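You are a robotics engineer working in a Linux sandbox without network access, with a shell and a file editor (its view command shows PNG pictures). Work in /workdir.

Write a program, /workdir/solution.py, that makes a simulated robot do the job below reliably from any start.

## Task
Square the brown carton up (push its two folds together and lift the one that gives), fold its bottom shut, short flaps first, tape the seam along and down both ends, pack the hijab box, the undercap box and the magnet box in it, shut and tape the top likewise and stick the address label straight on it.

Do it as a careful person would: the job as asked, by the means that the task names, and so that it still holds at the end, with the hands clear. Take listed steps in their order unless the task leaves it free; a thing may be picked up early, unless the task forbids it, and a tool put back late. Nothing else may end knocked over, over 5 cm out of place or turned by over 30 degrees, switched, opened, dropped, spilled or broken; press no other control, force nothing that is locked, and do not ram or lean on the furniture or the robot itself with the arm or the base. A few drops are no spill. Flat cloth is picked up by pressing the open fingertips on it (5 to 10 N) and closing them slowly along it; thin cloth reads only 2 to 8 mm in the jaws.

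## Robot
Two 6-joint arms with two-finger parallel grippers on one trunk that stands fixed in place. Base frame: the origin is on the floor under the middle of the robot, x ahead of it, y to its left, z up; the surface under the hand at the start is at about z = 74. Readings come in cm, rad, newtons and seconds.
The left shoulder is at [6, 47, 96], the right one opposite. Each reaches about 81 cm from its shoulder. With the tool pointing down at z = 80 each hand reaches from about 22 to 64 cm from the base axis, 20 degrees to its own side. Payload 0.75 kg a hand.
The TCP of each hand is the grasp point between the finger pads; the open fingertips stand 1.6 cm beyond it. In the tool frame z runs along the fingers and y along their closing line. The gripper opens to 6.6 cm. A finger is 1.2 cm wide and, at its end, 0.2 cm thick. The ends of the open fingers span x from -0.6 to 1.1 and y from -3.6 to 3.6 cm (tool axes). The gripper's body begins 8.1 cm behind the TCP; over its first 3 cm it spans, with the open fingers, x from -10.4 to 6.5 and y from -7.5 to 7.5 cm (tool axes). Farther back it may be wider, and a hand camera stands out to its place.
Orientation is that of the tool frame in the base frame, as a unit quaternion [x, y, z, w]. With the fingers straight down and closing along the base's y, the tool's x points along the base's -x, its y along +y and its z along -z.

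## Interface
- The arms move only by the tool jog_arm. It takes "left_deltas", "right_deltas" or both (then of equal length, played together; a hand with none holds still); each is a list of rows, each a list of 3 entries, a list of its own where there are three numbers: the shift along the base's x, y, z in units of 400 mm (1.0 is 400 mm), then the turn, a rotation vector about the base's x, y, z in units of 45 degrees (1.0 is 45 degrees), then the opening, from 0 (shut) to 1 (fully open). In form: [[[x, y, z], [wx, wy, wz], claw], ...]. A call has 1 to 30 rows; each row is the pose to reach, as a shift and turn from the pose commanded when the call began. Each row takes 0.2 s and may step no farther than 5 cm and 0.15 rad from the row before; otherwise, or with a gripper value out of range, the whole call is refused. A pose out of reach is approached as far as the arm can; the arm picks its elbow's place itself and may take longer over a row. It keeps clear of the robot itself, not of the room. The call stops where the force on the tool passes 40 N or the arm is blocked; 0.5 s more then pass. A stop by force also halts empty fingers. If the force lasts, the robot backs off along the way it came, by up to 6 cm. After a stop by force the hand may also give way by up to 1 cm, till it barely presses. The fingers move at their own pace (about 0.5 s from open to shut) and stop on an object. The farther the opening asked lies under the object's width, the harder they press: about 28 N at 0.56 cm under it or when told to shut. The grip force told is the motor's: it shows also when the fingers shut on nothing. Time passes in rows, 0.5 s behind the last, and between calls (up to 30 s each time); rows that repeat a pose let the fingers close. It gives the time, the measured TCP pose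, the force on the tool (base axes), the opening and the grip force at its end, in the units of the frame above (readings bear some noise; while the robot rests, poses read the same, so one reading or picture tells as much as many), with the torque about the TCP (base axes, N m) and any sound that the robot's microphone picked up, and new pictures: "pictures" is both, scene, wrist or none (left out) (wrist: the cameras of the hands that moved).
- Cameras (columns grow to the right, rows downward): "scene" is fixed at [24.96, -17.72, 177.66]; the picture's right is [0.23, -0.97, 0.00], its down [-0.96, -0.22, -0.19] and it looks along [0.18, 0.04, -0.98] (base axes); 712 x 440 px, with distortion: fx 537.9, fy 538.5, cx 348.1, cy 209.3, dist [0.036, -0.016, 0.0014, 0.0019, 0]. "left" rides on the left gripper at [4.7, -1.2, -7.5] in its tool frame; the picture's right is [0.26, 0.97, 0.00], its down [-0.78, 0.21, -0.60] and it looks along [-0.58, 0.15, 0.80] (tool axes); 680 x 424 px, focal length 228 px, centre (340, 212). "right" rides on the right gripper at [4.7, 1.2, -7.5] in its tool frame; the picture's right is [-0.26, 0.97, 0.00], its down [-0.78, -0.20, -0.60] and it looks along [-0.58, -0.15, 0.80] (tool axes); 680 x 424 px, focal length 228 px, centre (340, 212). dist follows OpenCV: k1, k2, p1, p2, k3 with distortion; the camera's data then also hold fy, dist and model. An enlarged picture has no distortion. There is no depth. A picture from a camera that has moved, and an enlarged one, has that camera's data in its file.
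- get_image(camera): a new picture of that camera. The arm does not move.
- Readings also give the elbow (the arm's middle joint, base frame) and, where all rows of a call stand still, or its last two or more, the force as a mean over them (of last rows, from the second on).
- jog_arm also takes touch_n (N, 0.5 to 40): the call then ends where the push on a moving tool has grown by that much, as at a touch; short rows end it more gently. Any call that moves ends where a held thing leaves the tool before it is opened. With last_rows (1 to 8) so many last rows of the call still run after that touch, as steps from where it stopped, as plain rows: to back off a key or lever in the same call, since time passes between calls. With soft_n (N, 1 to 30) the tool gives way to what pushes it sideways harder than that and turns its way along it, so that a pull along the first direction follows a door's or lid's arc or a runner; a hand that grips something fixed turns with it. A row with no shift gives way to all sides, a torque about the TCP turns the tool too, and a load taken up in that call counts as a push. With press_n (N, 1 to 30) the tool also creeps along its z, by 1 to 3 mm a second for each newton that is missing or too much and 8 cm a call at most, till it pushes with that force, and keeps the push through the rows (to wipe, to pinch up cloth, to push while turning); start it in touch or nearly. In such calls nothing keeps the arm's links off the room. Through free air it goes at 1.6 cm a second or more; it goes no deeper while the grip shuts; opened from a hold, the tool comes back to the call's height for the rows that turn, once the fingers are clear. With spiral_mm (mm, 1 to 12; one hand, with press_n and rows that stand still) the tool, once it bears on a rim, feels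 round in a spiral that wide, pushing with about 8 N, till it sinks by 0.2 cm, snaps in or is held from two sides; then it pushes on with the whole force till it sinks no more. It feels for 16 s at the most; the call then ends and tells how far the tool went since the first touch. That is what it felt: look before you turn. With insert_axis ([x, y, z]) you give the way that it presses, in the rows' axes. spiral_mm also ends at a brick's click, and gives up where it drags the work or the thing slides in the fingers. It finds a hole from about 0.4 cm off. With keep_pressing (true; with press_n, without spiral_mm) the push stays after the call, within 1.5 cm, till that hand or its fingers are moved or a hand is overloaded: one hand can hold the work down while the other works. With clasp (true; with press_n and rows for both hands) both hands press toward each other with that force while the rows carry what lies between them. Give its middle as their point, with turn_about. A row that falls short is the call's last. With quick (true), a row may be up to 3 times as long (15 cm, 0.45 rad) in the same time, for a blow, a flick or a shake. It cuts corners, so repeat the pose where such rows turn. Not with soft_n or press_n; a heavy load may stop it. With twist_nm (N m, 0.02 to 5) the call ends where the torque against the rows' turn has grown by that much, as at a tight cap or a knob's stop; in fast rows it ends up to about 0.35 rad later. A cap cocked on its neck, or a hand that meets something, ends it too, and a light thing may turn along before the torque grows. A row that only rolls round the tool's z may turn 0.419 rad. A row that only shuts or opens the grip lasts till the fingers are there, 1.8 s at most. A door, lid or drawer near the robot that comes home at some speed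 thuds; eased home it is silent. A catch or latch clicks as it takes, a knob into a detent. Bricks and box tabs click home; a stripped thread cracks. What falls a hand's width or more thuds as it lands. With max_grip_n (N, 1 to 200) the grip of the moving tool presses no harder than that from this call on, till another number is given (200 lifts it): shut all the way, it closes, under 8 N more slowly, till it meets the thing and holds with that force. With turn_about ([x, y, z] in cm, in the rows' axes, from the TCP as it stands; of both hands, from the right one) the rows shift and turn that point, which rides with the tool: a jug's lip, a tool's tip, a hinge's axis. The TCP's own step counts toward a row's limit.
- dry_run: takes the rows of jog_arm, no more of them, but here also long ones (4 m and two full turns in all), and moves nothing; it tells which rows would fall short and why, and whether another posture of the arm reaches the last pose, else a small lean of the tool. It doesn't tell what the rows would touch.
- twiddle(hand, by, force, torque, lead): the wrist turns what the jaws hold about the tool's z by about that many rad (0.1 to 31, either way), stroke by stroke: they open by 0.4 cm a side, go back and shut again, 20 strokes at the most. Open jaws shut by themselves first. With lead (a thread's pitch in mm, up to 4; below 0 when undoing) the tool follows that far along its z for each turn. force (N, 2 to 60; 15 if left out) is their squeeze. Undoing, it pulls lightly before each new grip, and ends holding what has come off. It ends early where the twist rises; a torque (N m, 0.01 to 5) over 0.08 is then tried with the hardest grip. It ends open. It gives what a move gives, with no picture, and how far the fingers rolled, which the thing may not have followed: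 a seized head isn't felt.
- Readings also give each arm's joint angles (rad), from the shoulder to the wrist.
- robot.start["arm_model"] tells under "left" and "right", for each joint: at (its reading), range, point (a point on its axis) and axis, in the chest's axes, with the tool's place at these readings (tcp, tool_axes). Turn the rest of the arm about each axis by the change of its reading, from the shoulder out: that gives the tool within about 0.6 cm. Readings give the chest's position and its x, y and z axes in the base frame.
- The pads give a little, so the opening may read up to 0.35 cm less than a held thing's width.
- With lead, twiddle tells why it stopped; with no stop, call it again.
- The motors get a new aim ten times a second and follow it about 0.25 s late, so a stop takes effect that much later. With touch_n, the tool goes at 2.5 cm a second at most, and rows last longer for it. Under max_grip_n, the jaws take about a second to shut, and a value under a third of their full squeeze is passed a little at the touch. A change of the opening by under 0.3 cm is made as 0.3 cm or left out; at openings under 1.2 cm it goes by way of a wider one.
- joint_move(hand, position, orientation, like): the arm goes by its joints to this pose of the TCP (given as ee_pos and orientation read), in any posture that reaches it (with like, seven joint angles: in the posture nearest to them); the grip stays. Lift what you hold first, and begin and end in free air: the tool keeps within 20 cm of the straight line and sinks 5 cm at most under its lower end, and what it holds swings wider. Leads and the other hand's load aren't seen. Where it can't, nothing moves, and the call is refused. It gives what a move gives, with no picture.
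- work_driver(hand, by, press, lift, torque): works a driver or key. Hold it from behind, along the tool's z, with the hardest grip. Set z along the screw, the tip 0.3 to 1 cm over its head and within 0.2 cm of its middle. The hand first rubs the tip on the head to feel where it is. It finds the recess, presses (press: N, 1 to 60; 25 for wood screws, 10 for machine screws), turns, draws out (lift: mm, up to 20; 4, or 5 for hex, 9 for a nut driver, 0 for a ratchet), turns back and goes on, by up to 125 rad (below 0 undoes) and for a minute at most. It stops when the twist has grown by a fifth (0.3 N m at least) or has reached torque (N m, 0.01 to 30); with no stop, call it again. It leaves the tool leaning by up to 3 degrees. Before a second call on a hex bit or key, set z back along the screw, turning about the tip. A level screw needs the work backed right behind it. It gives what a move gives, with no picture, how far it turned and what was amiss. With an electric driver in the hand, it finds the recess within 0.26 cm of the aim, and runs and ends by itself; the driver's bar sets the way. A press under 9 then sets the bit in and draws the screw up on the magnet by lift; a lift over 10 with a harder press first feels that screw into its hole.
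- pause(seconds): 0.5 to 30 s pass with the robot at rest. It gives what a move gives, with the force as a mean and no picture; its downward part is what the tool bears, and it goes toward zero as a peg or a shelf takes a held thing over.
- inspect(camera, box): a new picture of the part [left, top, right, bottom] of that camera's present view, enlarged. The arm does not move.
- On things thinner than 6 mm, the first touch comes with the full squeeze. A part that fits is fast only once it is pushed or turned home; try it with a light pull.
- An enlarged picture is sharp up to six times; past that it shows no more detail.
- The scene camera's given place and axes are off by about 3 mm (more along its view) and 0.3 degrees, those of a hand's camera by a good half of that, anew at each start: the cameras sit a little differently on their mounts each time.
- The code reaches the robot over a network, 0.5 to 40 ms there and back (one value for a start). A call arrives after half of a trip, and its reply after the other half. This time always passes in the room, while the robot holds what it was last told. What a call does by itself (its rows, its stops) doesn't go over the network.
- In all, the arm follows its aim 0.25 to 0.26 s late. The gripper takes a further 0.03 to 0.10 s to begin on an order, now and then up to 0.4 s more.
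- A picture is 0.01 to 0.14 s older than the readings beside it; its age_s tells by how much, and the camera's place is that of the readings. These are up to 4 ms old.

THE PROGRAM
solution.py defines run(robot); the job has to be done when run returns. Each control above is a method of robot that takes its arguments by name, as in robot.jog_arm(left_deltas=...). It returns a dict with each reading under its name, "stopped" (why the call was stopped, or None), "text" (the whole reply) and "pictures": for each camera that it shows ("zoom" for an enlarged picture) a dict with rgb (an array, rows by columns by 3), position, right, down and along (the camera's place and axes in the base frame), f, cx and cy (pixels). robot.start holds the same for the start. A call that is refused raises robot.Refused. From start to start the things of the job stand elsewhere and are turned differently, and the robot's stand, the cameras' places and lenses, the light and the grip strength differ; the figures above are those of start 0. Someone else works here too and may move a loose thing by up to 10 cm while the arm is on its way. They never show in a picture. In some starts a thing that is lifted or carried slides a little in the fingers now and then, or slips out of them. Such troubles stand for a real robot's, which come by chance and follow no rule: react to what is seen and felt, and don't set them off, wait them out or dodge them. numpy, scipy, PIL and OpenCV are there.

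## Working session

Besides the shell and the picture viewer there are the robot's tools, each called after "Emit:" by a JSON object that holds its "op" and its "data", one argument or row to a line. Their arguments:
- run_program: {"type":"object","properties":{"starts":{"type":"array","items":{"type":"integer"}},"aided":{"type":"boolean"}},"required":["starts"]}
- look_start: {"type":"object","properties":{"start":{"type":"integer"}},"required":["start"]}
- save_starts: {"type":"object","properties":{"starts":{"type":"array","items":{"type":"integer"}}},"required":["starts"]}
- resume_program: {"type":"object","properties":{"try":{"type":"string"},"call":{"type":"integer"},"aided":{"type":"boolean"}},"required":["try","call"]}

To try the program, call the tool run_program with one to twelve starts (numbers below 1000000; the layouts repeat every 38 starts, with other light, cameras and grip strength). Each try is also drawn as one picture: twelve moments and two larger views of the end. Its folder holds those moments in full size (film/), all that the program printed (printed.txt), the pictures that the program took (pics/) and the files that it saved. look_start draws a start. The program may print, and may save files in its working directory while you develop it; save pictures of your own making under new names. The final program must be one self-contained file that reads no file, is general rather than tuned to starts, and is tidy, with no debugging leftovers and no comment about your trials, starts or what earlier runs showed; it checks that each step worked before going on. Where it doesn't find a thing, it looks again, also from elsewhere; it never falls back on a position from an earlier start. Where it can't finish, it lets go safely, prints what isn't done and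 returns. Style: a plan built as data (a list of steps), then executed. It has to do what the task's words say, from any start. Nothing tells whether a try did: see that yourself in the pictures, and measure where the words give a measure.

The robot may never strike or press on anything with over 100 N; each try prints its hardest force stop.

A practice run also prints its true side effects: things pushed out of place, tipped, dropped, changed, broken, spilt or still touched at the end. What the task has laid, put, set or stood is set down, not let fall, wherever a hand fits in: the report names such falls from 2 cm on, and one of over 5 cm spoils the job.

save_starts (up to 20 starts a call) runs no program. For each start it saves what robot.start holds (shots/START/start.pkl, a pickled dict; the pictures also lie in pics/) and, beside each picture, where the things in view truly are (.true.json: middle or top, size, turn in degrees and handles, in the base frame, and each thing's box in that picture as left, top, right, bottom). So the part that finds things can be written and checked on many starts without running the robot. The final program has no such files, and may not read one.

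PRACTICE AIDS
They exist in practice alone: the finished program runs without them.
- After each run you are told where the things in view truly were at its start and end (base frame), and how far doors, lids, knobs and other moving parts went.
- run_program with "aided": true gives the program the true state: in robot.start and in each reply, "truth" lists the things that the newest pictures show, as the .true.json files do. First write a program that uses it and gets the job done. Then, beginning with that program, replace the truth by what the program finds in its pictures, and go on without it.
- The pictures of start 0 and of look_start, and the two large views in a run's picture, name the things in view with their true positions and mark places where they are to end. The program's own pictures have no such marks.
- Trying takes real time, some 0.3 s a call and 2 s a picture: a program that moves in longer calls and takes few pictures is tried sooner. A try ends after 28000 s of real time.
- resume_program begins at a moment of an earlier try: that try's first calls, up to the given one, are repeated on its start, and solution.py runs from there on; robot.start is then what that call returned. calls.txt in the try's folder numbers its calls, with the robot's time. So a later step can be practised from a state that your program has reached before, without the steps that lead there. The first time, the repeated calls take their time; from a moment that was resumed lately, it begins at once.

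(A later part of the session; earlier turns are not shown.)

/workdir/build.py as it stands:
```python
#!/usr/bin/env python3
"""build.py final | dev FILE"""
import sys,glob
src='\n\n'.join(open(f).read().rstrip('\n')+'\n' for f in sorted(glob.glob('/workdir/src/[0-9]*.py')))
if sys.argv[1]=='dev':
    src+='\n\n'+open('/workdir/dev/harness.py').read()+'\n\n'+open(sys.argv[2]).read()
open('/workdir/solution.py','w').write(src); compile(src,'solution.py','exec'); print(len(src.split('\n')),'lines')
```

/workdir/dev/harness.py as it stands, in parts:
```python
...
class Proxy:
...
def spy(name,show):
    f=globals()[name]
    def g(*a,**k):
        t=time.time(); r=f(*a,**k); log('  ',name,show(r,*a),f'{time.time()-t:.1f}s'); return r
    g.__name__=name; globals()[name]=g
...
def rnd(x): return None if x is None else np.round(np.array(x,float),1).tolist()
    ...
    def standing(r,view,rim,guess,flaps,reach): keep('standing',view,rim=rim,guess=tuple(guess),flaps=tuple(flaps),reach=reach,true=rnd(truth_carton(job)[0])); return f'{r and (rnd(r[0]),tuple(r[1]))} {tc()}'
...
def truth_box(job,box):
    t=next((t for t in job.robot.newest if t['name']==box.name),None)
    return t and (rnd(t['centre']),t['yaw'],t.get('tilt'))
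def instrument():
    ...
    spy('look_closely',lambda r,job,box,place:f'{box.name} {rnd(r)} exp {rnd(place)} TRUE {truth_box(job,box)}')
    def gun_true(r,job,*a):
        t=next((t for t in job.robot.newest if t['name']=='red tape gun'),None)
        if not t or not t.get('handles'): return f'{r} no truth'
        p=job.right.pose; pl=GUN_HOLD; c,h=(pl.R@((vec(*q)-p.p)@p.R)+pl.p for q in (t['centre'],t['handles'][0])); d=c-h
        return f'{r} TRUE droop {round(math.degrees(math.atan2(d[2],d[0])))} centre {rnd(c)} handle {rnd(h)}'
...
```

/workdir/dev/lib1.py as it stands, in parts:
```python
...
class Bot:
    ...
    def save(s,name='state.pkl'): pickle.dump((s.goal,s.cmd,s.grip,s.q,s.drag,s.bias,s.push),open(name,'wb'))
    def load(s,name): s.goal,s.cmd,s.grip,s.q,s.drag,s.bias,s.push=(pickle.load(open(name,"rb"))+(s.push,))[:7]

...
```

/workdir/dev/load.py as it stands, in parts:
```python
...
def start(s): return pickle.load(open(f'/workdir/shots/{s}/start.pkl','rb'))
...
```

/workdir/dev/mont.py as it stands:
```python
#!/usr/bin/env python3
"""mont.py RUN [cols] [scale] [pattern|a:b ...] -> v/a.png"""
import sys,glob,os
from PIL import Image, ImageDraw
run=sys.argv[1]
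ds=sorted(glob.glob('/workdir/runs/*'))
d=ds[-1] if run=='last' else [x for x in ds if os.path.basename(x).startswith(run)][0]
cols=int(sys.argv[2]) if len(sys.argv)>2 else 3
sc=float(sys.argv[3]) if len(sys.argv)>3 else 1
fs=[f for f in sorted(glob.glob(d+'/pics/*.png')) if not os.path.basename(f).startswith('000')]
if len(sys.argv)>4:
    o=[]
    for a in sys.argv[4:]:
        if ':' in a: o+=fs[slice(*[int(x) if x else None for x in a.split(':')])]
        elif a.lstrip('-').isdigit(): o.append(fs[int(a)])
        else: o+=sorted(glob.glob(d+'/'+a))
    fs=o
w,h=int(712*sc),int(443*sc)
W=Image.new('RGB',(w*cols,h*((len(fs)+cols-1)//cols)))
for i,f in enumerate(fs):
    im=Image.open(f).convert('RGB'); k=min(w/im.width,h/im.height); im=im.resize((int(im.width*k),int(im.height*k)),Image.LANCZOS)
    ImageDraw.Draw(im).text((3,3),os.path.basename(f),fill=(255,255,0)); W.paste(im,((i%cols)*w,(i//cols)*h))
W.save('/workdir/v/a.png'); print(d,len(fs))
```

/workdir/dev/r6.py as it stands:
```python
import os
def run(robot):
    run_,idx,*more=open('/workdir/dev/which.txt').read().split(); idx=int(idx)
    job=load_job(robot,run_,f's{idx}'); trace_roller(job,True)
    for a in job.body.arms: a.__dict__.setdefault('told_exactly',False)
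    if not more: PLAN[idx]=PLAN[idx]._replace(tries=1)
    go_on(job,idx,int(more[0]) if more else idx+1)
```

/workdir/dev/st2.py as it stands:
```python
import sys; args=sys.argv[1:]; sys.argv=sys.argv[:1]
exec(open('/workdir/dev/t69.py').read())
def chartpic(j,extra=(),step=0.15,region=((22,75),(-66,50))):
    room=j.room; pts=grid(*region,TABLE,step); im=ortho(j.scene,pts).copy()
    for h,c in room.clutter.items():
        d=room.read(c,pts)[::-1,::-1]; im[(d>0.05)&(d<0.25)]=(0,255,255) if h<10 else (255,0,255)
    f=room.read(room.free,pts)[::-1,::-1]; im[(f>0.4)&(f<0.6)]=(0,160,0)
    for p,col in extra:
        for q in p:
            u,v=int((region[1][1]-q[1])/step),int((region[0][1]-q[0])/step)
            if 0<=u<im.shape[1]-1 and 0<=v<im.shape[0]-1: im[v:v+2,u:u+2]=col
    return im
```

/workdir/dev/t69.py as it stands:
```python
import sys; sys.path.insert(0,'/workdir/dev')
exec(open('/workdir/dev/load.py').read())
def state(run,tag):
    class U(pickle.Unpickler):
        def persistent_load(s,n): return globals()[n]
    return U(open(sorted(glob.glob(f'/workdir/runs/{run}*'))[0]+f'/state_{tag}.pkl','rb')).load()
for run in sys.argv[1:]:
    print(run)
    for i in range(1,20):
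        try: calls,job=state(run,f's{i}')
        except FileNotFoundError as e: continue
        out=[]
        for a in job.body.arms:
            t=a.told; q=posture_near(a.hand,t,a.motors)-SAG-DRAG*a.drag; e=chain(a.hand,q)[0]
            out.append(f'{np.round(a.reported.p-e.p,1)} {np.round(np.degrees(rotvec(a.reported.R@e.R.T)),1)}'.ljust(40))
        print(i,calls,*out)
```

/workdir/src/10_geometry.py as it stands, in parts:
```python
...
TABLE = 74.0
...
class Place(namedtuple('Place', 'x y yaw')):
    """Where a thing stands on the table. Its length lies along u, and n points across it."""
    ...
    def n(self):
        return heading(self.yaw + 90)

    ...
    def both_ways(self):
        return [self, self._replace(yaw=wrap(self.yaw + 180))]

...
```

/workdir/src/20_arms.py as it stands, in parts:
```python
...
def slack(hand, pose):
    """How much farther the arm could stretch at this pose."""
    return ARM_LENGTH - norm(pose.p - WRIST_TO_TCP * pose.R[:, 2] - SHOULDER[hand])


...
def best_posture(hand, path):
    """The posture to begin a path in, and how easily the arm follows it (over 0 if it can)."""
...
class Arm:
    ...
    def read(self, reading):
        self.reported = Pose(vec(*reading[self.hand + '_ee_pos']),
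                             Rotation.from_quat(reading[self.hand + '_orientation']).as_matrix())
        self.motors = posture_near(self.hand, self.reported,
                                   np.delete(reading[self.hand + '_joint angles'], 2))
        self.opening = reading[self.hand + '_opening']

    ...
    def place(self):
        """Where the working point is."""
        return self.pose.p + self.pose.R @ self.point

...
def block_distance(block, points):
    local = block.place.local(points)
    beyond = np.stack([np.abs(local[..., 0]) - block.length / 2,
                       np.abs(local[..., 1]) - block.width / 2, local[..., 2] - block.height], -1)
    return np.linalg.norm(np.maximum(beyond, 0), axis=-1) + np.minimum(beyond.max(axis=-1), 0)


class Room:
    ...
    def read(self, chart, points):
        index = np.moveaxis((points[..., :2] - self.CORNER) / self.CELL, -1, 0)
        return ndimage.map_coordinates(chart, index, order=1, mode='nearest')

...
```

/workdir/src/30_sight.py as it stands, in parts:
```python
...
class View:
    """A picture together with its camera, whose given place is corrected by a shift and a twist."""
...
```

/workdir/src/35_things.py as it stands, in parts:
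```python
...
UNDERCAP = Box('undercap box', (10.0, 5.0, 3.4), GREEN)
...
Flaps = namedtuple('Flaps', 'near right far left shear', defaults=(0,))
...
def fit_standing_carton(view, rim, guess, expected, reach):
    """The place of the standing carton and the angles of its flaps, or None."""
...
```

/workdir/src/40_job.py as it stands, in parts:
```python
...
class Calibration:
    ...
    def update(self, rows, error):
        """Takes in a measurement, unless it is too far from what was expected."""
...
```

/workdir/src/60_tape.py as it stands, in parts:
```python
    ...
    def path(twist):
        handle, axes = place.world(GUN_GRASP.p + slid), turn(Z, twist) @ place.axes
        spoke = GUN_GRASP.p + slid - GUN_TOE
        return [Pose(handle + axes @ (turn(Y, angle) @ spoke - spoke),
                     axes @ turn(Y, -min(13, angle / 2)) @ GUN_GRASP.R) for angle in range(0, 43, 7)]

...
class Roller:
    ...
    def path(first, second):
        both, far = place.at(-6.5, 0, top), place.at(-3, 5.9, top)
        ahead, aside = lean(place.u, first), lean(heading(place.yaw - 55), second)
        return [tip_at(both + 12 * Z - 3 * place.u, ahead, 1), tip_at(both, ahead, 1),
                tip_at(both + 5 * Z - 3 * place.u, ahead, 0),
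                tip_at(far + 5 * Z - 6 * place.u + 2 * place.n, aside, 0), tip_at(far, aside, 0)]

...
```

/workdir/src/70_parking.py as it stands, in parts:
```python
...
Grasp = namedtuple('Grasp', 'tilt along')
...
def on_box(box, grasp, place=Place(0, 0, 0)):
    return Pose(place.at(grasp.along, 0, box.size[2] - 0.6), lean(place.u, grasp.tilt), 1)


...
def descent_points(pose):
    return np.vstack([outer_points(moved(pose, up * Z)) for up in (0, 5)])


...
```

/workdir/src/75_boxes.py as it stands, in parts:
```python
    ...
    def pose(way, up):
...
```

```bash
cd /workdir; ./lg 154 200 | tail -22; ls runs/154_start16/pics | grep png | tr '\n' ' '
```

```text
   at 241 L [0.9 1.7 19.5] push [-0 -2.8 -5.8] R [0.5 -3.4 19.6] push [0 1.6 -3.2] [40.1 -2.4 -48] {fbf: 9 bbf: 62 rbf: 93 lbf: 91 bw: 93 rw: 87 lw: 87 ftf: -2 btf: 4}
   at 243 L [1.3 2.1 19] push [0 -0.9 -3.9] R [0.3 -2.7 18.7] push [0 0.2 -1] [40.9 -2.1 -44] {fbf: 9 bbf: 67 lbf: 91 rbf: 93 bw: 93 rw: 87 lw: 87 ftf: -2 btf: 4}
   at 245 L [1.3 2.2 17.8] push [0 -0 -3.5] R [0.2 -2.1 18] push [0 0 0] [41.4 -1.7 -42] {fbf: 8 bbf: 80 lbf: 91 rbf: 93 bw: 93 lw: 87 rw: 87 ftf: -2 btf: 5}
   at 248 L [1.4 2.3 17.6] push [0 0 0] R [0.2 -2.1 18] push [0 0 0] [41.5 -1.7 -42] {fbf: 8 bbf: 82 lbf: 91 rbf: 93 bw: 93 lw: 87 rw: 87 ftf: -2 btf: 5}
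   at 250 L [1.5 2.7 18.8] push [0 0 0] R [0.2 -2.1 18] push [0 0 0] [41.5 -1.7 -42] {fbf: 8 bbf: 69 rbf: 93 lbf: 91 bw: 93 rw: 87 lw: 87 ftf: -2 btf: 5}
   at 252 L [1.6 3.1 19.8] push [0 0 0] R [0.2 -2.1 18] push [0 0 0] [41.5 -1.7 -42] {fbf: 8 bbf: 59 rbf: 93 lbf: 91 bw: 93 rw: 87 lw: 87 ftf: -2 btf: 5}
   at 254 L [1.6 3.8 20.8] push [0 0 0] R [0.2 -2.1 18] push [0 0 0] [41.5 -1.7 -42] {fbf: 8 bbf: 50 rbf: 93 lbf: 91 bw: 93 rw: 87 lw: 87 ftf: -2 btf: 5}
   at 256 L [1.6 4.2 21.3] push [0 0 0] R [0.2 -2.1 18] push [0 0 0] [41.5 -1.7 -42] {fbf: 8 bbf: 45 rbf: 93 lbf: 91 bw: 93 rw: 87 ftf: -2 lw: 87 btf: 5}
   at 258 L [1.6 5.7 21.8] push [0 0 0] R [0.2 -2.1 17.8] push [0 0 0] [42 -1.2 -43] {fbf: 8 bbf: 44 rbf: 93 lbf: 91 bw: 93 rw: 87 ftf: -2 lw: 87 btf: 2}
   at 260 L [1.6 6.6 22] push [0 0 0] R [0.2 -2.1 17.8] push [0 0 0] [42.3 -0.9 -43] {fbf: 8 bbf: 44 rbf: 93 lbf: 91 bw: 93 rw: 87 ftf: -1 lw: 87 btf: 2}
   at 262 L [1.7 7.9 28.1] push [0 0 0] R [0.4 -2.1 17.7] push [0 0 0] [42.3 -0.9 -43] {fbf: 8 bbf: 44 lbf: 91 rbf: 93 ftf: -1 lw: 87 rw: 87 bw: 93 btf: 2}
   at 264 L [1.7 7.9 28.2] push [0 0 0] R [0.3 -2.1 17.7] push [0 0 0] [42.3 -0.9 -43] {fbf: 8 bbf: 44 lbf: 91 rbf: 93 ftf: -1 lw: 87 rw: 87 bw: 93 btf: 2}
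   at 266 L [1.6 7.9 28.2] push [0 0 0] R [0.3 -2.5 18.6] push [0 0 0] [42.3 -0.9 -43] {fbf: 8 bbf: 44 lbf: 91 rbf: 93 ftf: -1 lw: 87 rw: 87 bw: 93 btf: 2}
   at 268 L [1.6 7.9 28.3] push [0 0 0] R [0.3 -2.9 19.8] push [0 0 0] [42.3 -0.9 -43] {fbf: 8 bbf: 44 lbf: 91 rbf: 93 lw: 87 ftf: -1 rw: 87 bw: 93 btf: 2}
   at 270 L [1.7 7.9 28.3] push [0 0 0] R [0.2 -3.8 20.8] push [0 0 0] [42.3 -0.9 -43] {fbf: 8 bbf: 44 lbf: 91 rbf: 93 bw: 93 lw: 87 ftf: -1 rw: 87 btf: 2}
   at 272 L [1.7 7.9 28.3] push [0 0 0] R [0.2 -4.7 21.3] push [0 0 0] [42.3 -0.9 -43] {fbf: 8 bbf: 44 rbf: 93 lbf: 91 bw: 93 lw: 87 ftf: -1 rw: 87}
   at 274 L [1.7 7.9 28.4] push [0 0 0] R [0.2 -5.7 21.9] push [0 0 0] [42.3 -0.9 -43] {fbf: 8 bbf: 44 rbf: 93 lbf: 91 bw: 93 lw: 87 ftf: -1 rw: 87}
   at 276 L [1.7 7.9 28.4] push [0 0 0] R [0.2 -6.6 22.3] push [0 0 0] [42.3 -0.9 -43] {fbf: 8 bbf: 44 rbf: 93 lbf: 91 bw: 93 rw: 87 ftf: -1 lw: 87 btf: 2}
   at 278 L [1.7 7.9 28.5] push [0 0 0] R [0.2 -7.6 28.3] push [0 0 0] [42.3 -0.9 -43] {bbf: 44 fbf: 8 rbf: 93 lbf: 91 bw: 93 rw: 87 lw: 87 ftf: -1 btf: 2}
   stand ([42.7 -1.2 -43.4] (12 85 42 85 0)) TRUE [42.3 -0.9 -43] {fbf: 8 lw: 87 lbf: 91} (86.6 90)
XX call 280 Trouble(the long flaps do not fold down) fold_long_flaps:1862
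END [fold the long bottom flaps] 452.4
256_zoom.png 257_zoom.png 259_scene.png 261_zoom.png 263_zoom.png 265_zoom.png 267_zoom.png 269_zoom.png 271_zoom.png 273_zoom.png 275_zoom.png 277_zoom.png 279_zoom.png 281_zoom.png 283_zoom.png 287_zoom.png 289_zoom.png 291_zoom.png 293_zoom.png 295_zoom.png 297_zoom.png 299_zoom.png 301_zoom.png 303_zoom.png 305_zoom.png 307_zoom.png 309_zoom.png 311_zoom.png 313_zoom.png 315_zoom.png 317_zoom.png 319_zoom.png 
```

```bash
cd /workdir; ./lg 154 200 | head -15 | cut -c1-130; python dev/mont.py 154_start16 3 0.6 pics/263_zoom.png pics/265_zoom.png pics/267_zoom.png pics/269_zoom.png pics/271_zoom.png pics/273_zoom.png
```

```text
/workdir/runs/154_start16
>> 5 fold the long bottom flaps call 218 t=402
   stand ([37.2 -5.8 -49.5] (0 85 0 90 0)) TRUE [36.8 -5.6 -50] {fbf: -1 rbf: 93 rw: 89} (86.6 90)
   confirm [0.1 0.2 0] 0 0.52 0.53
   at 223 L [1.4 11.7 22.4] push [0 0 0] R [-0 -11.8 22.4] push [0 0 0] [36.8 -5.6 -50] {fbf: -1 bbf: -1 bw: 91 rbf: 93 lbf: 91 rw
   at 225 L [1.4 11.7 22.3] push [0 0 0] R [-0 -11.8 22.3] push [0 0 0] [36.8 -5.6 -50] {fbf: -1 bbf: -1 bw: 91 rbf: 93 lbf: 91 rw
   at 227 L [1.4 11.7 22.1] push [0 0 0] R [-0.1 -11.8 22.3] push [0 0 0] [36.8 -5.6 -50] {fbf: -1 bbf: -1 bw: 91 rbf: 93 lbf: 91 
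   at 229 L [1.7 8.7 22.1] push [0 0 0] R [0.1 -8.8 22.2] push [0 0 0] [36.8 -5.6 -50] {fbf: -1 bbf: -1 bw: 91 rbf: 93 lbf: 91 rw:
   at 231 L [1.6 7.8 22.1] push [0 -4.4 -0.9] R [0 -7.4 22.2] push [-0 4.4 -0.9] [36.8 -5.5 -50] {fbf: 10 bbf: 11 bw: 91 rbf: 93 l
   at 233 L [1.7 7.7 22.1] push [0 -4.5 -2.1] R [-0 -6.5 22] push [-0 4.5 -2.1] [37 -5.4 -51] {fbf: 20 bbf: 14 bw: 91 rbf: 93 lbf:
   at 235 L [1.7 6.9 22.2] push [0 -5.8 -2.7] R [0 -6.3 22] push [0 5.9 -2.7] [37 -5.4 -51] {fbf: 22 bbf: 23 bw: 91 rbf: 93 lbf: 9
   at 237 L [1.4 5.2 21.3] push [-0 -5.6 -4.4] R [-0 -5.5 21.2] push [-0 5 -3.9] [37.7 -4.4 -51] {fbf: 23 bbf: 52 rbf: 93 bw: 92 l
   at 239 L [1.3 4.7 20.3] push [0 -4.3 -5.3] R [-0.1 -4.6 20.4] push [0 3.6 -4.5] [38.6 -3.3 -52] {fbf: 16 bbf: 68 rbf: 93 lbf: 9
   at 241 L [0.9 1.7 19.5] push [-0 -2.8 -5.8] R [0.5 -3.4 19.6] push [0 1.6 -3.2] [40.1 -2.4 -48] {fbf: 9 bbf: 62 rbf: 93 lbf: 91
   at 243 L [1.3 2.1 19] push [0 -0.9 -3.9] R [0.3 -2.7 18.7] push [0 0.2 -1] [40.9 -2.1 -44] {fbf: 9 bbf: 67 lbf: 91 rbf: 93 bw: 
/workdir/runs/154_start16 6
```

View /workdir/v/a.png

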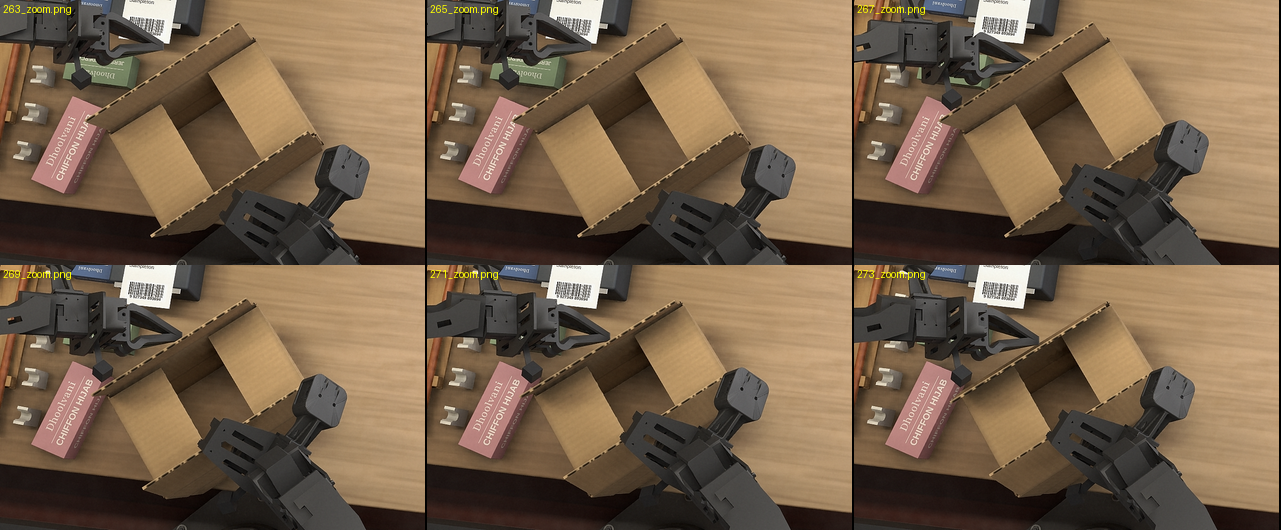

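```bash
cd /workdir; ls runs/153_start15/pics | grep png | tail -52 | tr '\n' ' '; python dev/mont.py 153_start15 3 0.45 film/01_80s.png film/02_110s.png film/03_173s.png film/04_205s.png film/05_227s.png film/06_257s.png film/07_300s.png film/08_325s.png film/11_373s.png
```

```text
093_scene.png 095_scene.png 096_scene.png 106_scene.png 108_scene.png 109_scene.png 118_scene.png 120_scene.png 121_scene.png 130_scene.png 132_scene.png 133_scene.png 142_scene.png 144_scene.png 145_scene.png 154_scene.png 156_scene.png 157_scene.png 159_scene.png 161_scene.png 162_scene.png 171_scene.png 173_scene.png 174_scene.png 183_scene.png 185_scene.png 186_scene.png 195_scene.png 197_scene.png 198_scene.png 202_left.png 207_left.png 211_left.png 218_scene.png 219_scene.png 220_scene.png 224_left.png 229_left.png 233_left.png 242_left.png 252_scene.png 253_scene.png 254_scene.png 255_scene.png 256_scene.png 257_scene.png 258_scene.png 259_scene.png 260_scene.png 261_scene.png 262_scene.png 263_scene.png /workdir/runs/153_start15 9
```

View /workdir/v/a.png

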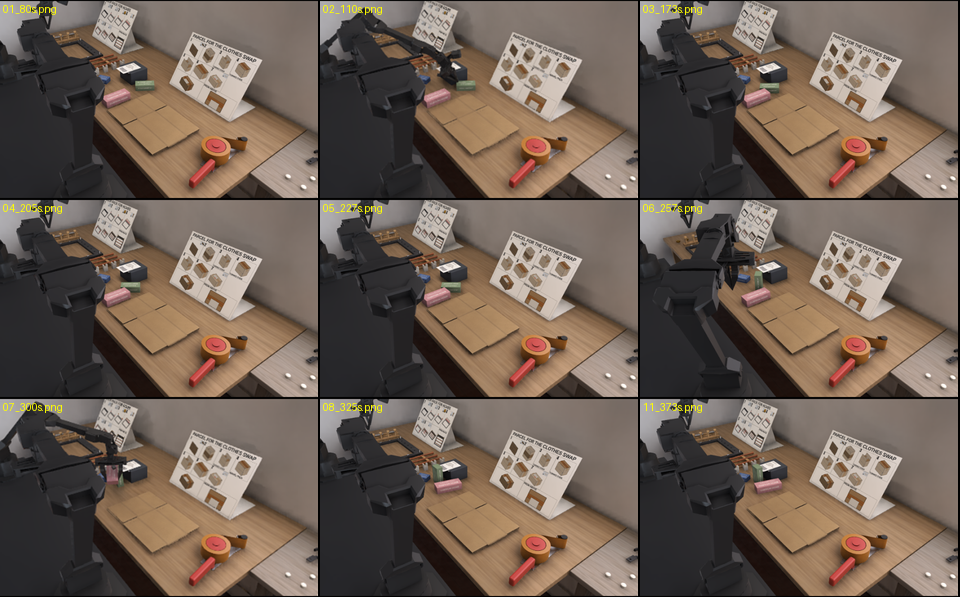

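```bash
cd /workdir; python - <<'E'
s=open('dev/harness.py').read()
s=s.replace("    def gun_true(r,job,*a):","""    spy('nudge_box',lambda r,job,arm,pose,n:f'{arm.hand} tip {rnd(n.tip)} shift {rnd(n.shift)} press {n.press} end {rnd(n.end)} z {rnd(pose.R[:,2]*10)}')
    spy('find_boxes',lambda r,job:' '.join(f'{b.name[0]} {rnd(p)} T {(truth_box(job,b) or (0,0))[:2]}' for b,p in job.boxes.items()))
    spy('choose_parking',lambda r,job,boxes:f'{rnd(job.standing)} {rnd(job.flipping)} '+' '.join(f'{m[0].name[0]} {rnd(m[1])} {rnd(m[3])}' for m in r))
    def gun_true(r,job,*a):""")
open('dev/harness.py','w').write(s)
E
python build.py dev dev/r6.py; echo 153_start15 1 > dev/which.txt; sed -n 1,62p src/35_things.py
```

```text
3025 lines
# --------------------------------------------------------------------------------------------
# The things of the job
# --------------------------------------------------------------------------------------------

Box = namedtuple('Box', 'name size colour')
HIJAB = Box('hijab box', (13.5, 5.5, 3.8), PINK)
UNDERCAP = Box('undercap box', (10.0, 5.0, 3.4), GREEN)
MAGNET = Box('magnet box', (6.5, 4.5, 2.6), BLUE)
BOXES = (HIJAB, UNDERCAP, MAGNET)

LABEL_SIZE = (11.4, 7.6)
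FEEDER_HEIGHT = 7.5

# The carton's place is the middle of the wall that it lies on, or else of its footprint.
LENGTH, WIDTH, HEIGHT, FLAP = 22.0, 15.0, 10.1, 7.6
END, SIDE = 11.3, 7.7
TUBE = HEIGHT / 2 + FLAP
BANDS = ((-TUBE, -HEIGHT / 2), (-HEIGHT / 2, HEIGHT / 2), (HEIGHT / 2, TUBE))

# The height of the long flaps' hinges as the carton stands on its open top flaps or on its bottom.
BOTTOM_UP, UPRIGHT = 17.65, 10.45

# How far each upper flap is folded in from upright, and how far the walls are out of square.
Flaps = namedtuple('Flaps', 'near right far left shear', defaults=(0,))
OPEN, AJAR, SHUT = Flaps(0, 0, 0, 0), Flaps(50, 85, 50, 85), Flaps(90, 90, 90, 90)

# The tape gun lies on its side, its length along u.
GUN_MIDDLE = 2.9
GUN_ROLL = vec(3.9, 0.7, 0)
GUN_ROLLER = vec(14.2, -5.0, GUN_MIDDLE)


def flat_carton():
    folds = (-LENGTH / 2, WIDTH - LENGTH / 2, LENGTH / 2 + WIDTH)
    return [slab(along, across, 0.9 + 0.2 * (along[0] > 0))
            for along in zip(folds, folds[1:]) for across in BANDS]


def lying_carton(angle):
    """The carton on a long wall, with its short walls raised by that angle."""
    sin, cos = sin_cos(angle)
    side = (WIDTH + 0.2) * vec(cos, 0, sin)
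    left, right = vec(0.1 - END, 0, 0.2), vec(END - 0.1, 0, 0.2)
    folds = (left, right, right + side, left + side, left)
    return [plate(a + low * Y, b + low * Y, (high - low) * Y)
            for a, b in zip(folds, folds[1:]) for low, high in BANDS]


def standing_carton(rim, flaps):
    sin, cos = sin_cos(flaps.shear)
    hinges = slab((-END, END), (-SIDE, SIDE), rim) @ np.array([X, vec(sin, cos, 0), Z])
    faces = sides(hinges, HEIGHT)
    if rim == BOTTOM_UP:
        faces += sides(hinges - HEIGHT * Z, FLAP)
    if flaps == SHUT:
        return faces + [hinges]
    for a, b, angle, drop in zip(hinges, np.roll(hinges, -1, axis=0), flaps, (0, 0.35, 0, 0.35)):
        (sin, cos), slot = sin_cos(angle), 0.5 * unit(b - a)
        if not drop or min(flaps.near, flaps.far) < 80:
            reach = FLAP * (sin * np.cross(Z, unit(b - a)) + cos * Z)
            faces.append(plate(a + slot - drop * Z, b - slot - drop * Z, reach))
    return faces
```

Emit:
{"op": "resume_program", "data": {
  "try": "153_start15",
  "call": 54,
  "aided": true
}}

```text
start 15: the program ran to its end; ended at 141 s after 41 calls; force stops 0; side effects: none; picture: runs/155_start15/film.png
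truly, at the start (base frame, cm): hijab box middle [44.4, 4.9, 75.9], turned 1.0 degrees; brown carton inside top [44.5, -10.5, 81.8], turned -90.0 degrees; undercap box middle [62.8, 6.3, 75.7], turned 146.0 degrees; magnet box middle [48.5, 26.1, 75.3], turned -59.0 degrees; address label middle [61.0, 19.0, 81.5], turned -90.0 degrees; rung bracket middle [37.5, 35.5, 76.1], turned -94.0 degrees; rung bracket middle [43.3, 35.5, 76.1], turned -90.0 degrees; brown carton back bottom flap middle [40.1, -25.5, 75.1], turned to 0.0 degrees (shut 90.0, open 0.0); brown carton front bottom flap middle [40.1, -10.5, 74.2], turned to 0.0 degrees (shut 90.0, open 0.0); rung bracket middle [49.1, 35.5, 76.1], turned -86.0 degrees; brown carton left bottom flap middle [40.5, -7.0, 74.8], turned to 0.0 degrees (shut 90.0, open 0.0); brown carton right bottom flap middle [40.5, -29.0, 74.4], turned to -0.0 degrees (shut 90.0, open 0.0); rung bracket middle [54.9, 35.5, 76.1], turned -94.0 degrees; label feeder middle [63.6, 19.0, 77.7], turned -90.0 degrees; brown carton back wall middle [49.0, -25.5, 75.1], turned to 178.0 degrees (shut 90.0, open 0.0); brown carton left wall middle [49.0, -7.0, 74.8], turned to 2.0 degrees (shut 90.0, open 0.0)
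truly, at the end (base frame, cm): brown carton middle [49.0, -10.5, 74.2], turned -90.0 degrees; hijab box middle [50.4, 12.9, 75.9], turned 90.0 degrees; brown carton inside top [44.5, -10.5, 81.8], turned -90.0 degrees; undercap box middle [58.2, 9.0, 79.0], turned 146.0 degrees; magnet box middle [48.5, 26.1, 75.3], turned -59.0 degrees; address label middle [61.0, 19.0, 81.5], turned -90.0 degrees; rung bracket middle [49.1, 35.5, 76.1], turned -86.0 degrees; rung middle [51.5, 40.7, 75.9], turned 0.0 degrees; rung middle [51.5, 45.5, 75.9], turned 0.0 degrees; rung bracket middle [54.9, 35.5, 76.1], turned -94.0 degrees; rung rest middle [51.5, 45.5, 75.0], turned -90.0 degrees; rung middle [51.5, 50.3, 75.9], turned 0.0 degrees; rung bracket middle [60.7, 35.5, 76.1], turned -90.0 degrees
truly, parts that move: brown carton back bottom flap turns from 90 (shut) to 0 (open) degrees: 0 at the start, 0 to 0 on the way, 0 at the end; brown carton front bottom flap turns from 90 (shut) to 0 (open) degrees: 0 at the start, 0 to 0 on the way, 0 at the end; brown carton left bottom flap turns from 90 (shut) to 0 (open) degrees: 0 at the start, 0 to 0 on the way, 0 at the end; brown carton right bottom flap turns from 90 (shut) to 0 (open) degrees: -0 at the start, -0 to -0 on the way, -0 at the end; brown carton back wall turns from 90 (shut) to 0 (open) degrees: 178 at the start, 178 to 178 on the way, 178 at the end; brown carton left wall turns from 90 (shut) to 0 (open) degrees: 2 at the start, 2 to 2 on the way, 2 at the end; brown carton left top flap turns from 90 (shut) to 0 (open) degrees: 0 at the start, 0 to 0 on the way, 0 at the end; brown carton front top flap turns from 90 (shut) to 0 (open) degrees: 0 at the start, 0 to 0 on the way, 0 at the end
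Trying to move the boxes out of the way: the magnet box is no longer where it was.
UNDONE move the boxes out of the way
```

```bash
cd /workdir; ./lg 155 260; ls runs/155_start15/film
```

```text
/workdir/runs/155_start15
>> 1 move the boxes out of the way call 54 t=81
   find_boxes h [44.7 5.4 -179] T ([44.4 4.9 75.9] 1) u [63.1 6.9 146.9] T ([62.8 6.3 75.7] 146) m [50 25.4 73.9] T ([48.5 26.1 75.3] -59)
   nudge_box left tip [60.1 8.9 77.4] shift [-6.6 2.4 0] press 6 end [56.5 9.3 146.9] z [4.7 -3.3 -8.2]
   find_boxes h [44.7 5.6 -178.1] T ([44.4 4.9 75.9] 1) u [63.4 17.2 57.5] T ([58.2 9 79] 146) m [49.9 25.5 70.7] T ([48.5 26.1 75.3] -59)
   choose_parking [37 -4 -49] [41 -10 -73] h [0 0] [50.5 13 270] m [28 -1] [51.5 25 330]
   look_closely hijab box [44.4 5 -179.3] exp [44.7 5.6 -178.1] TRUE ([44.4 4.9 75.9] 1 0)
   hold_now hijab box [-0 0 0.1] 0.6 0.72
   look_closely magnet box None exp [49.9 25.5 -109.3] TRUE ([48.5 26.1 75.3] -59 0)
XX call 92 Trouble(the magnet box is no longer where it was) take_box:2462 < make_room:2562
END [move the boxes out of the way] 141.2
00_0s.png
01_11s.png
02_30s.png
03_43s.png
04_64s.png
05_79s.png
06_85s.png
07_91s.png
08_103s.png
09_110s.png
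10_133s.png
11_141s.png
```

```bash
cd /workdir; cat > dev/t92.py <<'E'
exec(open('/workdir/dev/st2.py').read())
c,job=state('153_start15','s1'); box=UNDERCAP; place=job.boxes[box]; print(job.boxes.values(), job.label)
far=box.size[0]/2-2.2
for tilt,along,way in itertools.product((28,-28,40,-40,50,-50),(0,-far,far),place.both_ways()):
    pose=on_box(box,Grasp(tilt,along),way); pts=descent_points(pose)
    if slack('left',pose)>2.5:
        d={n:round(float(block_distance(b,pts).min()),1) for n,b in job.room.blocks.items() if n!=box.name}
        d.update({h:round(float(np.hypot(job.room.read(ch,pts),np.maximum(pts[:,2]-TABLE-h,0)).min()),1) for h,ch in job.room.clutter.items()})
        print(tilt,along,round(way.yaw),round(slack('left',pose),1),{k:v for k,v in d.items() if v<1.5},round(pts[:,2].min()-TABLE,1),round(best_posture('left',[pose])[1],2))
Image.fromarray(chartpic(job,step=0.2)).save('/workdir/v/a.png')
E
python dev/t92.py
```

```text
dict_values([Place(x=np.float64(44.70874702886248), y=np.float64(5.418417657045841), yaw=np.float64(-178.88996977827222)), Place(x=np.float64(62.98342307692308), y=np.float64(6.835192307692307), yaw=np.float64(147.33470447910054)), Place(x=np.float64(49.943621621621624), y=np.float64(25.761378378378378), yaw=np.float64(71.67703156726233))]) Place(x=np.float64(61.321481481481484), y=np.float64(19.66468376068376), yaw=np.float64(-0.3824571657062279))
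28 -2.8 -33 3.0 {'feeder': -1.7, 'label': -0.5} 1.1 -0.05
-28 2.8 147 3.0 {'feeder': -1.7, 'label': -0.5} 1.1 -0.1
40 0 -33 3.6 {'feeder': -1.5, 'label': 0.2} 1.2 0.01
40 -2.8 -33 6.4 {'feeder': -1.8, 'label': -0.8} 1.2 0.15
-40 0 147 3.6 {'feeder': -1.5, 'label': 0.2} 1.2 -0.06
-40 2.8 147 6.4 {'feeder': -1.8, 'label': -0.8} 1.2 -0.02
50 0 -33 5.8 {'feeder': -1.6, 'label': -1.0} 1.3 -0.04
50 -2.8 -33 8.6 {'feeder': -1.6, 'label': -1.0, 'hijab box': 1.0} 1.3 -0.12
50 2.8 -33 3.0 {'feeder': -1.0, 'label': 0.2} 1.3 -0.05
-50 0 147 5.8 {'feeder': -1.6, 'label': -1.0} 0.0 -0.04
-50 -2.8 147 3.0 {'feeder': -1.0, 'label': 0.2} 0.0 -0.05
-50 2.8 147 8.6 {'feeder': -1.6, 'label': -1.0, 'hijab box': 1.0} 0.0 -0.12
```

View /workdir/v/a.png

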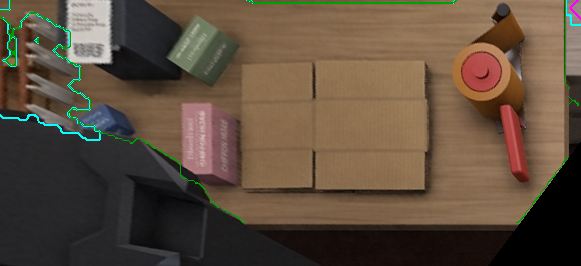

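Emit:
{"op": "save_starts", "data": {
  "starts": [44,50,53,91,38,39]
}}

```text
shots/44: start.pkl, pics/000_scene.true.json, pics/000_right.true.json, pics/000_left.true.json
shots/50: start.pkl, pics/000_scene.true.json, pics/000_right.true.json, pics/000_left.true.json
shots/53: start.pkl, pics/000_scene.true.json, pics/000_right.true.json, pics/000_left.true.json
shots/91: start.pkl, pics/000_scene.true.json, pics/000_right.true.json, pics/000_left.true.json
shots/38: start.pkl, pics/000_scene.true.json, pics/000_right.true.json, pics/000_left.true.json
shots/39: start.pkl, pics/000_scene.true.json, pics/000_right.true.json, pics/000_left.true.json
```

```bash
cd /workdir; python - <<'E'
import pickle,glob,numpy as np
for s in [0,38,1,39,6,44,12,50,15,53,91]:
    try: d=pickle.load(open(f'shots/{s}/start.pkl','rb'))
    except Exception as e: print(s,e); continue
    p=d['pictures']['scene']; print(s,np.round(p['position']),np.round(p['along'],2),round(p['f']),p['rgb'].shape,d['left_ee_pos'],d['chest position'])
print()
for s in range(38):
    d=pickle.load(open(f'shots/{s}/start.pkl','rb')); p=d['pictures']['scene']; print(s,np.round(p['position']).astype(int).tolist(),round(p['f']),end='; ')
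E
```

```text
0 [ 25. -18. 178.] [ 0.18  0.04 -0.98] 538 (440, 712, 3) [34.64, 6.39, 102.21] [0.02, 0.0, 95.98]
38 [ 26. -22. 178.] [ 0.18  0.06 -0.98] 532 (440, 712, 3) [35.0, 3.32, 97.15] [-0.0, 0.02, 95.99]
1 [ 24.  -3. 171.] [ 0.22  0.06 -0.97] 515 (440, 712, 3) [45.3, 31.55, 97.71] [-0.0, 0.01, 96.01]
39 [ 22.  13. 170.] [ 0.3  -0.17 -0.94] 502 (440, 712, 3) [42.77, 27.31, 101.87] [-0.02, 0.02, 95.98]
6 [ 10. -84. 185.] [ 0.28  0.52 -0.81] 609 (440, 712, 3) [34.11, 8.78, 100.72] [0.0, 0.01, 95.99]
44 [ 17. -15. 177.] [ 0.21  0.04 -0.98] 609 (440, 712, 3) [32.49, 13.72, 100.08] [-0.01, -0.0, 96.01]
12 [ 26.  93. 161.] [ 0.11 -0.77 -0.63] 609 (440, 712, 3) [33.44, 10.97, 98.37] [-0.01, 0.0, 96.0]
50 [ 19.  -9. 176.] [ 0.23  0.03 -0.97] 554 (440, 712, 3) [37.04, 19.07, 100.61] [-0.02, 0.02, 95.99]
15 [ -8. -96. 151.] [ 0.51  0.67 -0.54] 609 (440, 712, 3) [37.3, 18.71, 101.54] [-0.01, -0.0, 96.0]
53 [ 32. -58. 163.] [ 0.26  0.59 -0.76] 384 (440, 712, 3) [32.39, 72.02, 105.76] [0.01, 0.02, 96.01]
91 [  2.  46. 221.] [ 0.31 -0.35 -0.88] 609 (440, 712, 3) [32.39, 71.99, 107.01] [0.02, -0.0, 96.0]

0 [25, -18, 178] 538; 1 [24, -3, 171] 515; 2 [28, 5, 178] 421; 3 [27, -2, 179] 481; 4 [24, -10, 177] 588; 5 [27, 3, 177] 520; 6 [10, -84, 185] 609; 7 [25, 12, 172] 526; 8 [30, -39, 174] 609; 9 [28, 24, 174] 444; 10 [0, 17, 210] 609; 11 [28, -20, 176] 516; 12 [26, 93, 161] 609; 13 [28, -15, 177] 432; 14 [23, 1, 176] 490; 15 [-8, -96, 151] 609; 16 [30, -27, 177] 431; 17 [13, 3, 215] 609; 18 [19, 12, 209] 609; 19 [-5, 19, 209] 609; 20 [28, 3, 177] 551; 21 [26, 12, 175] 555; 22 [24, 11, 176] 514; 23 [29, -26, 176] 544; 24 [21, -17, 174] 609; 25 [27, -12, 178] 414; 26 [40, -21, 181] 527; 27 [26, -13, 176] 574; 28 [24, -33, 172] 609; 29 [28, -30, 178] 609; 30 [28, -1, 182] 475; 31 [31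, -21, 173] 555; 32 [28, -14, 174] 403; 33 [27, -34, 172] 609; 34 [29, 8, 174] 465; 35 [18, 2, 182] 446; 36 [22, 9, 174] 472; 37 [28, 1, 179] 476; 
```

Emit:
{"op": "save_starts", "data": {
  "starts": [40,41,42,43,45,46,47,48,49,51,52,54,55,56,57,58,59,60,61,62]
}}

```text
shots/40: start.pkl, pics/000_scene.true.json, pics/000_right.true.json, pics/000_left.true.json
shots/41: start.pkl, pics/000_scene.true.json, pics/000_right.true.json, pics/000_left.true.json
shots/42: start.pkl, pics/000_scene.true.json, pics/000_right.true.json, pics/000_left.true.json
shots/43: start.pkl, pics/000_scene.true.json, pics/000_right.true.json, pics/000_left.true.json
shots/45: start.pkl, pics/000_scene.true.json, pics/000_right.true.json, pics/000_left.true.json
shots/46: start.pkl, pics/000_scene.true.json, pics/000_right.true.json, pics/000_left.true.json
shots/47: start.pkl, pics/000_scene.true.json, pics/000_right.true.json, pics/000_left.true.json
shots/48: start.pkl, pics/000_scene.true.json, pics/000_right.true.json, pics/000_left.true.json
shots/49: start.pkl, pics/000_scene.true.json, pics/000_right.true.json, pics/000_left.true.json
shots/51: start.pkl, pics/000_scene.true.json, pics/000_right.true.json, pics/000_left.true.json
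shots/52: start.pkl, pics/000_scene.true.json, pics/000_right.true.json, pics/000_left.true.json
shots/54: start.pkl, pics/000_scene.true.json, pics/000_right.true.json, pics/000_left.true.json
shots/55: start.pkl, pics/000_scene.true.json, pics/000_right.true.json, pics/000_left.true.json
shots/56: start.pkl, pics/000_scene.true.json, pics/000_right.true.json, pics/000_left.true.json
shots/57: start.pkl, pics/000_scene.true.json, pics/000_right.true.json, pics/000_left.true.json
shots/58: start.pkl, pics/000_scene.true.json, pics/000_right.true.json, pics/000_left.true.json
shots/59: start.pkl, pics/000_scene.true.json, pics/000_right.true.json, pics/000_left.true.json
shots/60: start.pkl, pics/000_scene.true.json, pics/000_right.true.json, pics/000_left.true.json
shots/61: start.pkl, pics/000_scene.true.json, pics/000_right.true.json, pics/000_left.true.json
shots/62: start.pkl, pics/000_scene.true.json, pics/000_right.true.json, pics/000_left.true.json
```

Emit:
{"op": "save_starts", "data": {
  "starts": [63,64,65,66,67,68,69,70,71,72,73,74,75,82,88,129,167,205,126,120]
}}

```text
shots/63: start.pkl, pics/000_scene.true.json, pics/000_right.true.json, pics/000_left.true.json
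shots/64: start.pkl, pics/000_scene.true.json, pics/000_right.true.json, pics/000_left.true.json
shots/65: start.pkl, pics/000_scene.true.json, pics/000_right.true.json, pics/000_left.true.json
shots/66: start.pkl, pics/000_scene.true.json, pics/000_right.true.json, pics/000_left.true.json
shots/67: start.pkl, pics/000_scene.true.json, pics/000_right.true.json, pics/000_left.true.json
shots/68: start.pkl, pics/000_scene.true.json, pics/000_right.true.json, pics/000_left.true.json
shots/69: start.pkl, pics/000_scene.true.json, pics/000_right.true.json, pics/000_left.true.json
shots/70: start.pkl, pics/000_scene.true.json, pics/000_right.true.json, pics/000_left.true.json
shots/71: start.pkl, pics/000_scene.true.json, pics/000_right.true.json, pics/000_left.true.json
shots/72: start.pkl, pics/000_scene.true.json, pics/000_right.true.json, pics/000_left.true.json
shots/73: start.pkl, pics/000_scene.true.json, pics/000_right.true.json, pics/000_left.true.json
shots/74: start.pkl, pics/000_scene.true.json, pics/000_right.true.json, pics/000_left.true.json
shots/75: start.pkl, pics/000_scene.true.json, pics/000_right.true.json, pics/000_left.true.json
shots/82: start.pkl, pics/000_scene.true.json, pics/000_right.true.json, pics/000_left.true.json
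shots/88: start.pkl, pics/000_scene.true.json, pics/000_right.true.json, pics/000_left.true.json
shots/129: start.pkl, pics/000_scene.true.json, pics/000_right.true.json, pics/000_left.true.json
shots/167: start.pkl, pics/000_scene.true.json, pics/000_right.true.json, pics/000_left.true.json
shots/205: start.pkl, pics/000_scene.true.json, pics/000_right.true.json, pics/000_left.true.json
shots/126: start.pkl, pics/000_scene.true.json, pics/000_right.true.json, pics/000_left.true.json
shots/120: start.pkl, pics/000_scene.true.json, pics/000_right.true.json, pics/000_left.true.json
```

```bash
cd /workdir; python - <<'E'
import pickle,glob,numpy as np
n=0
for s in sorted(int(f.split('/')[1]) for f in glob.glob('shots/*/start.pkl')):
    d=pickle.load(open(f'shots/{s}/start.pkl','rb')); p=d['pictures']['scene']; n+=1
    if p['along'][2]>-0.93 or p['position'][2]>195: print(s,s%38,np.round(p['position']).astype(int).tolist(),round(p['f']),round(np.degrees(np.arcsin(-p['along'][2]))),end='; ')
print(n)
E
```

```text
6 6 [10, -84, 185] 609 54; 10 10 [0, 17, 210] 609 67; 12 12 [26, 93, 161] 609 39; 15 15 [-8, -96, 151] 609 33; 17 17 [13, 3, 215] 609 76; 18 18 [19, 12, 209] 609 73; 19 19 [-5, 19, 209] 609 64; 41 3 [-4, -16, 206] 609 68; 48 10 [12, -9, 215] 609 77; 51 13 [3, -8, 208] 609 72; 53 15 [32, -58, 163] 384 50; 54 16 [19, 1, 174] 496 68; 58 20 [19, 19, 172] 440 68; 61 23 [-5, -5, 204] 609 66; 66 28 [28, -102, 163] 609 42; 72 34 [16, 28, 203] 594 69; 73 35 [6, 4, 216] 609 70; 75 37 [23, 7, 199] 557 75; 91 15 [2, 46, 221] 609 62; 120 6 [-7, -3, 206] 609 67; 84
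```

```bash
cd /workdir; cat > dev/t93.py <<'E'
# confirm_carton statistics: real (unmoved) and synthetic (moved) cases
exec(open('/workdir/dev/st2.py').read())
import copy,os
rng=np.random.default_rng(0)
def vw(d):
    v=View(dict(position=d['eye'],right=d['axes'][0],down=d['axes'][1],along=d['axes'][2],f=d['focal'][0],fy=d['focal'][1],cx=d['centre'][0],cy=d['centre'][1],dist=d['lens'],rgb=d['rgb']),balance=d['balance']); return v
def cases(run):
    d=sorted(glob.glob(f'/workdir/runs/{run}*'))[0]; _,job=state(run,'s1')
    calls=[l.split() for l in open(d+'/calls.txt') if l[0].isdigit()]
    shots=[int(c[0]) for c in calls if c[-1] in('get_image','inspect')]
    pics=[p for p in sorted(glob.glob(d+'/pics/*.png'),key=lambda p:int(os.path.basename(p).split('_')[0])) if not os.path.basename(p).startswith('000')]
    assert len(pics)==len(shots),(len(pics),len(shots))
    views=sorted(glob.glob(d+'/views/*standing.pkl')); nums=[int(os.path.basename(v)[:4]) for v in views]+[9999]
    for v,a,b in zip(views,nums,nums[1:]):
        nxt=[(c,p) for c,p in zip(shots,pics) if a<c<b and p.endswith('scene.png')]
        if nxt: yield job,pickle.load(open(v,'rb')),nxt[-1]
out=[]
for run in args:
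    for job,d,(c,p) in cases(run):
        ref=vw(d); r=fit_standing_carton(ref,d['rim'],Place(*d['guess']),Flaps(*d['flaps']),d['reach'])
        if not r: continue
        now=View(pic(p),*job.camera_error)
        out.append(dict(run=run,call=c,ref=d,place=tuple(r[0]),flaps=tuple(r[1]),rim=d['rim'],pic=p,err=job.camera_error))
pickle.dump(out,open('/workdir/dev/confirms.pkl','wb')); print(len(out))
E
time python dev/t93.py 153_start17 153_start5 153_start12 153_start31 151_start6 151_start10 151_start9
```

```text
125
real	6m29.680s
user	6m23.874s
sys	0m5.204s
```

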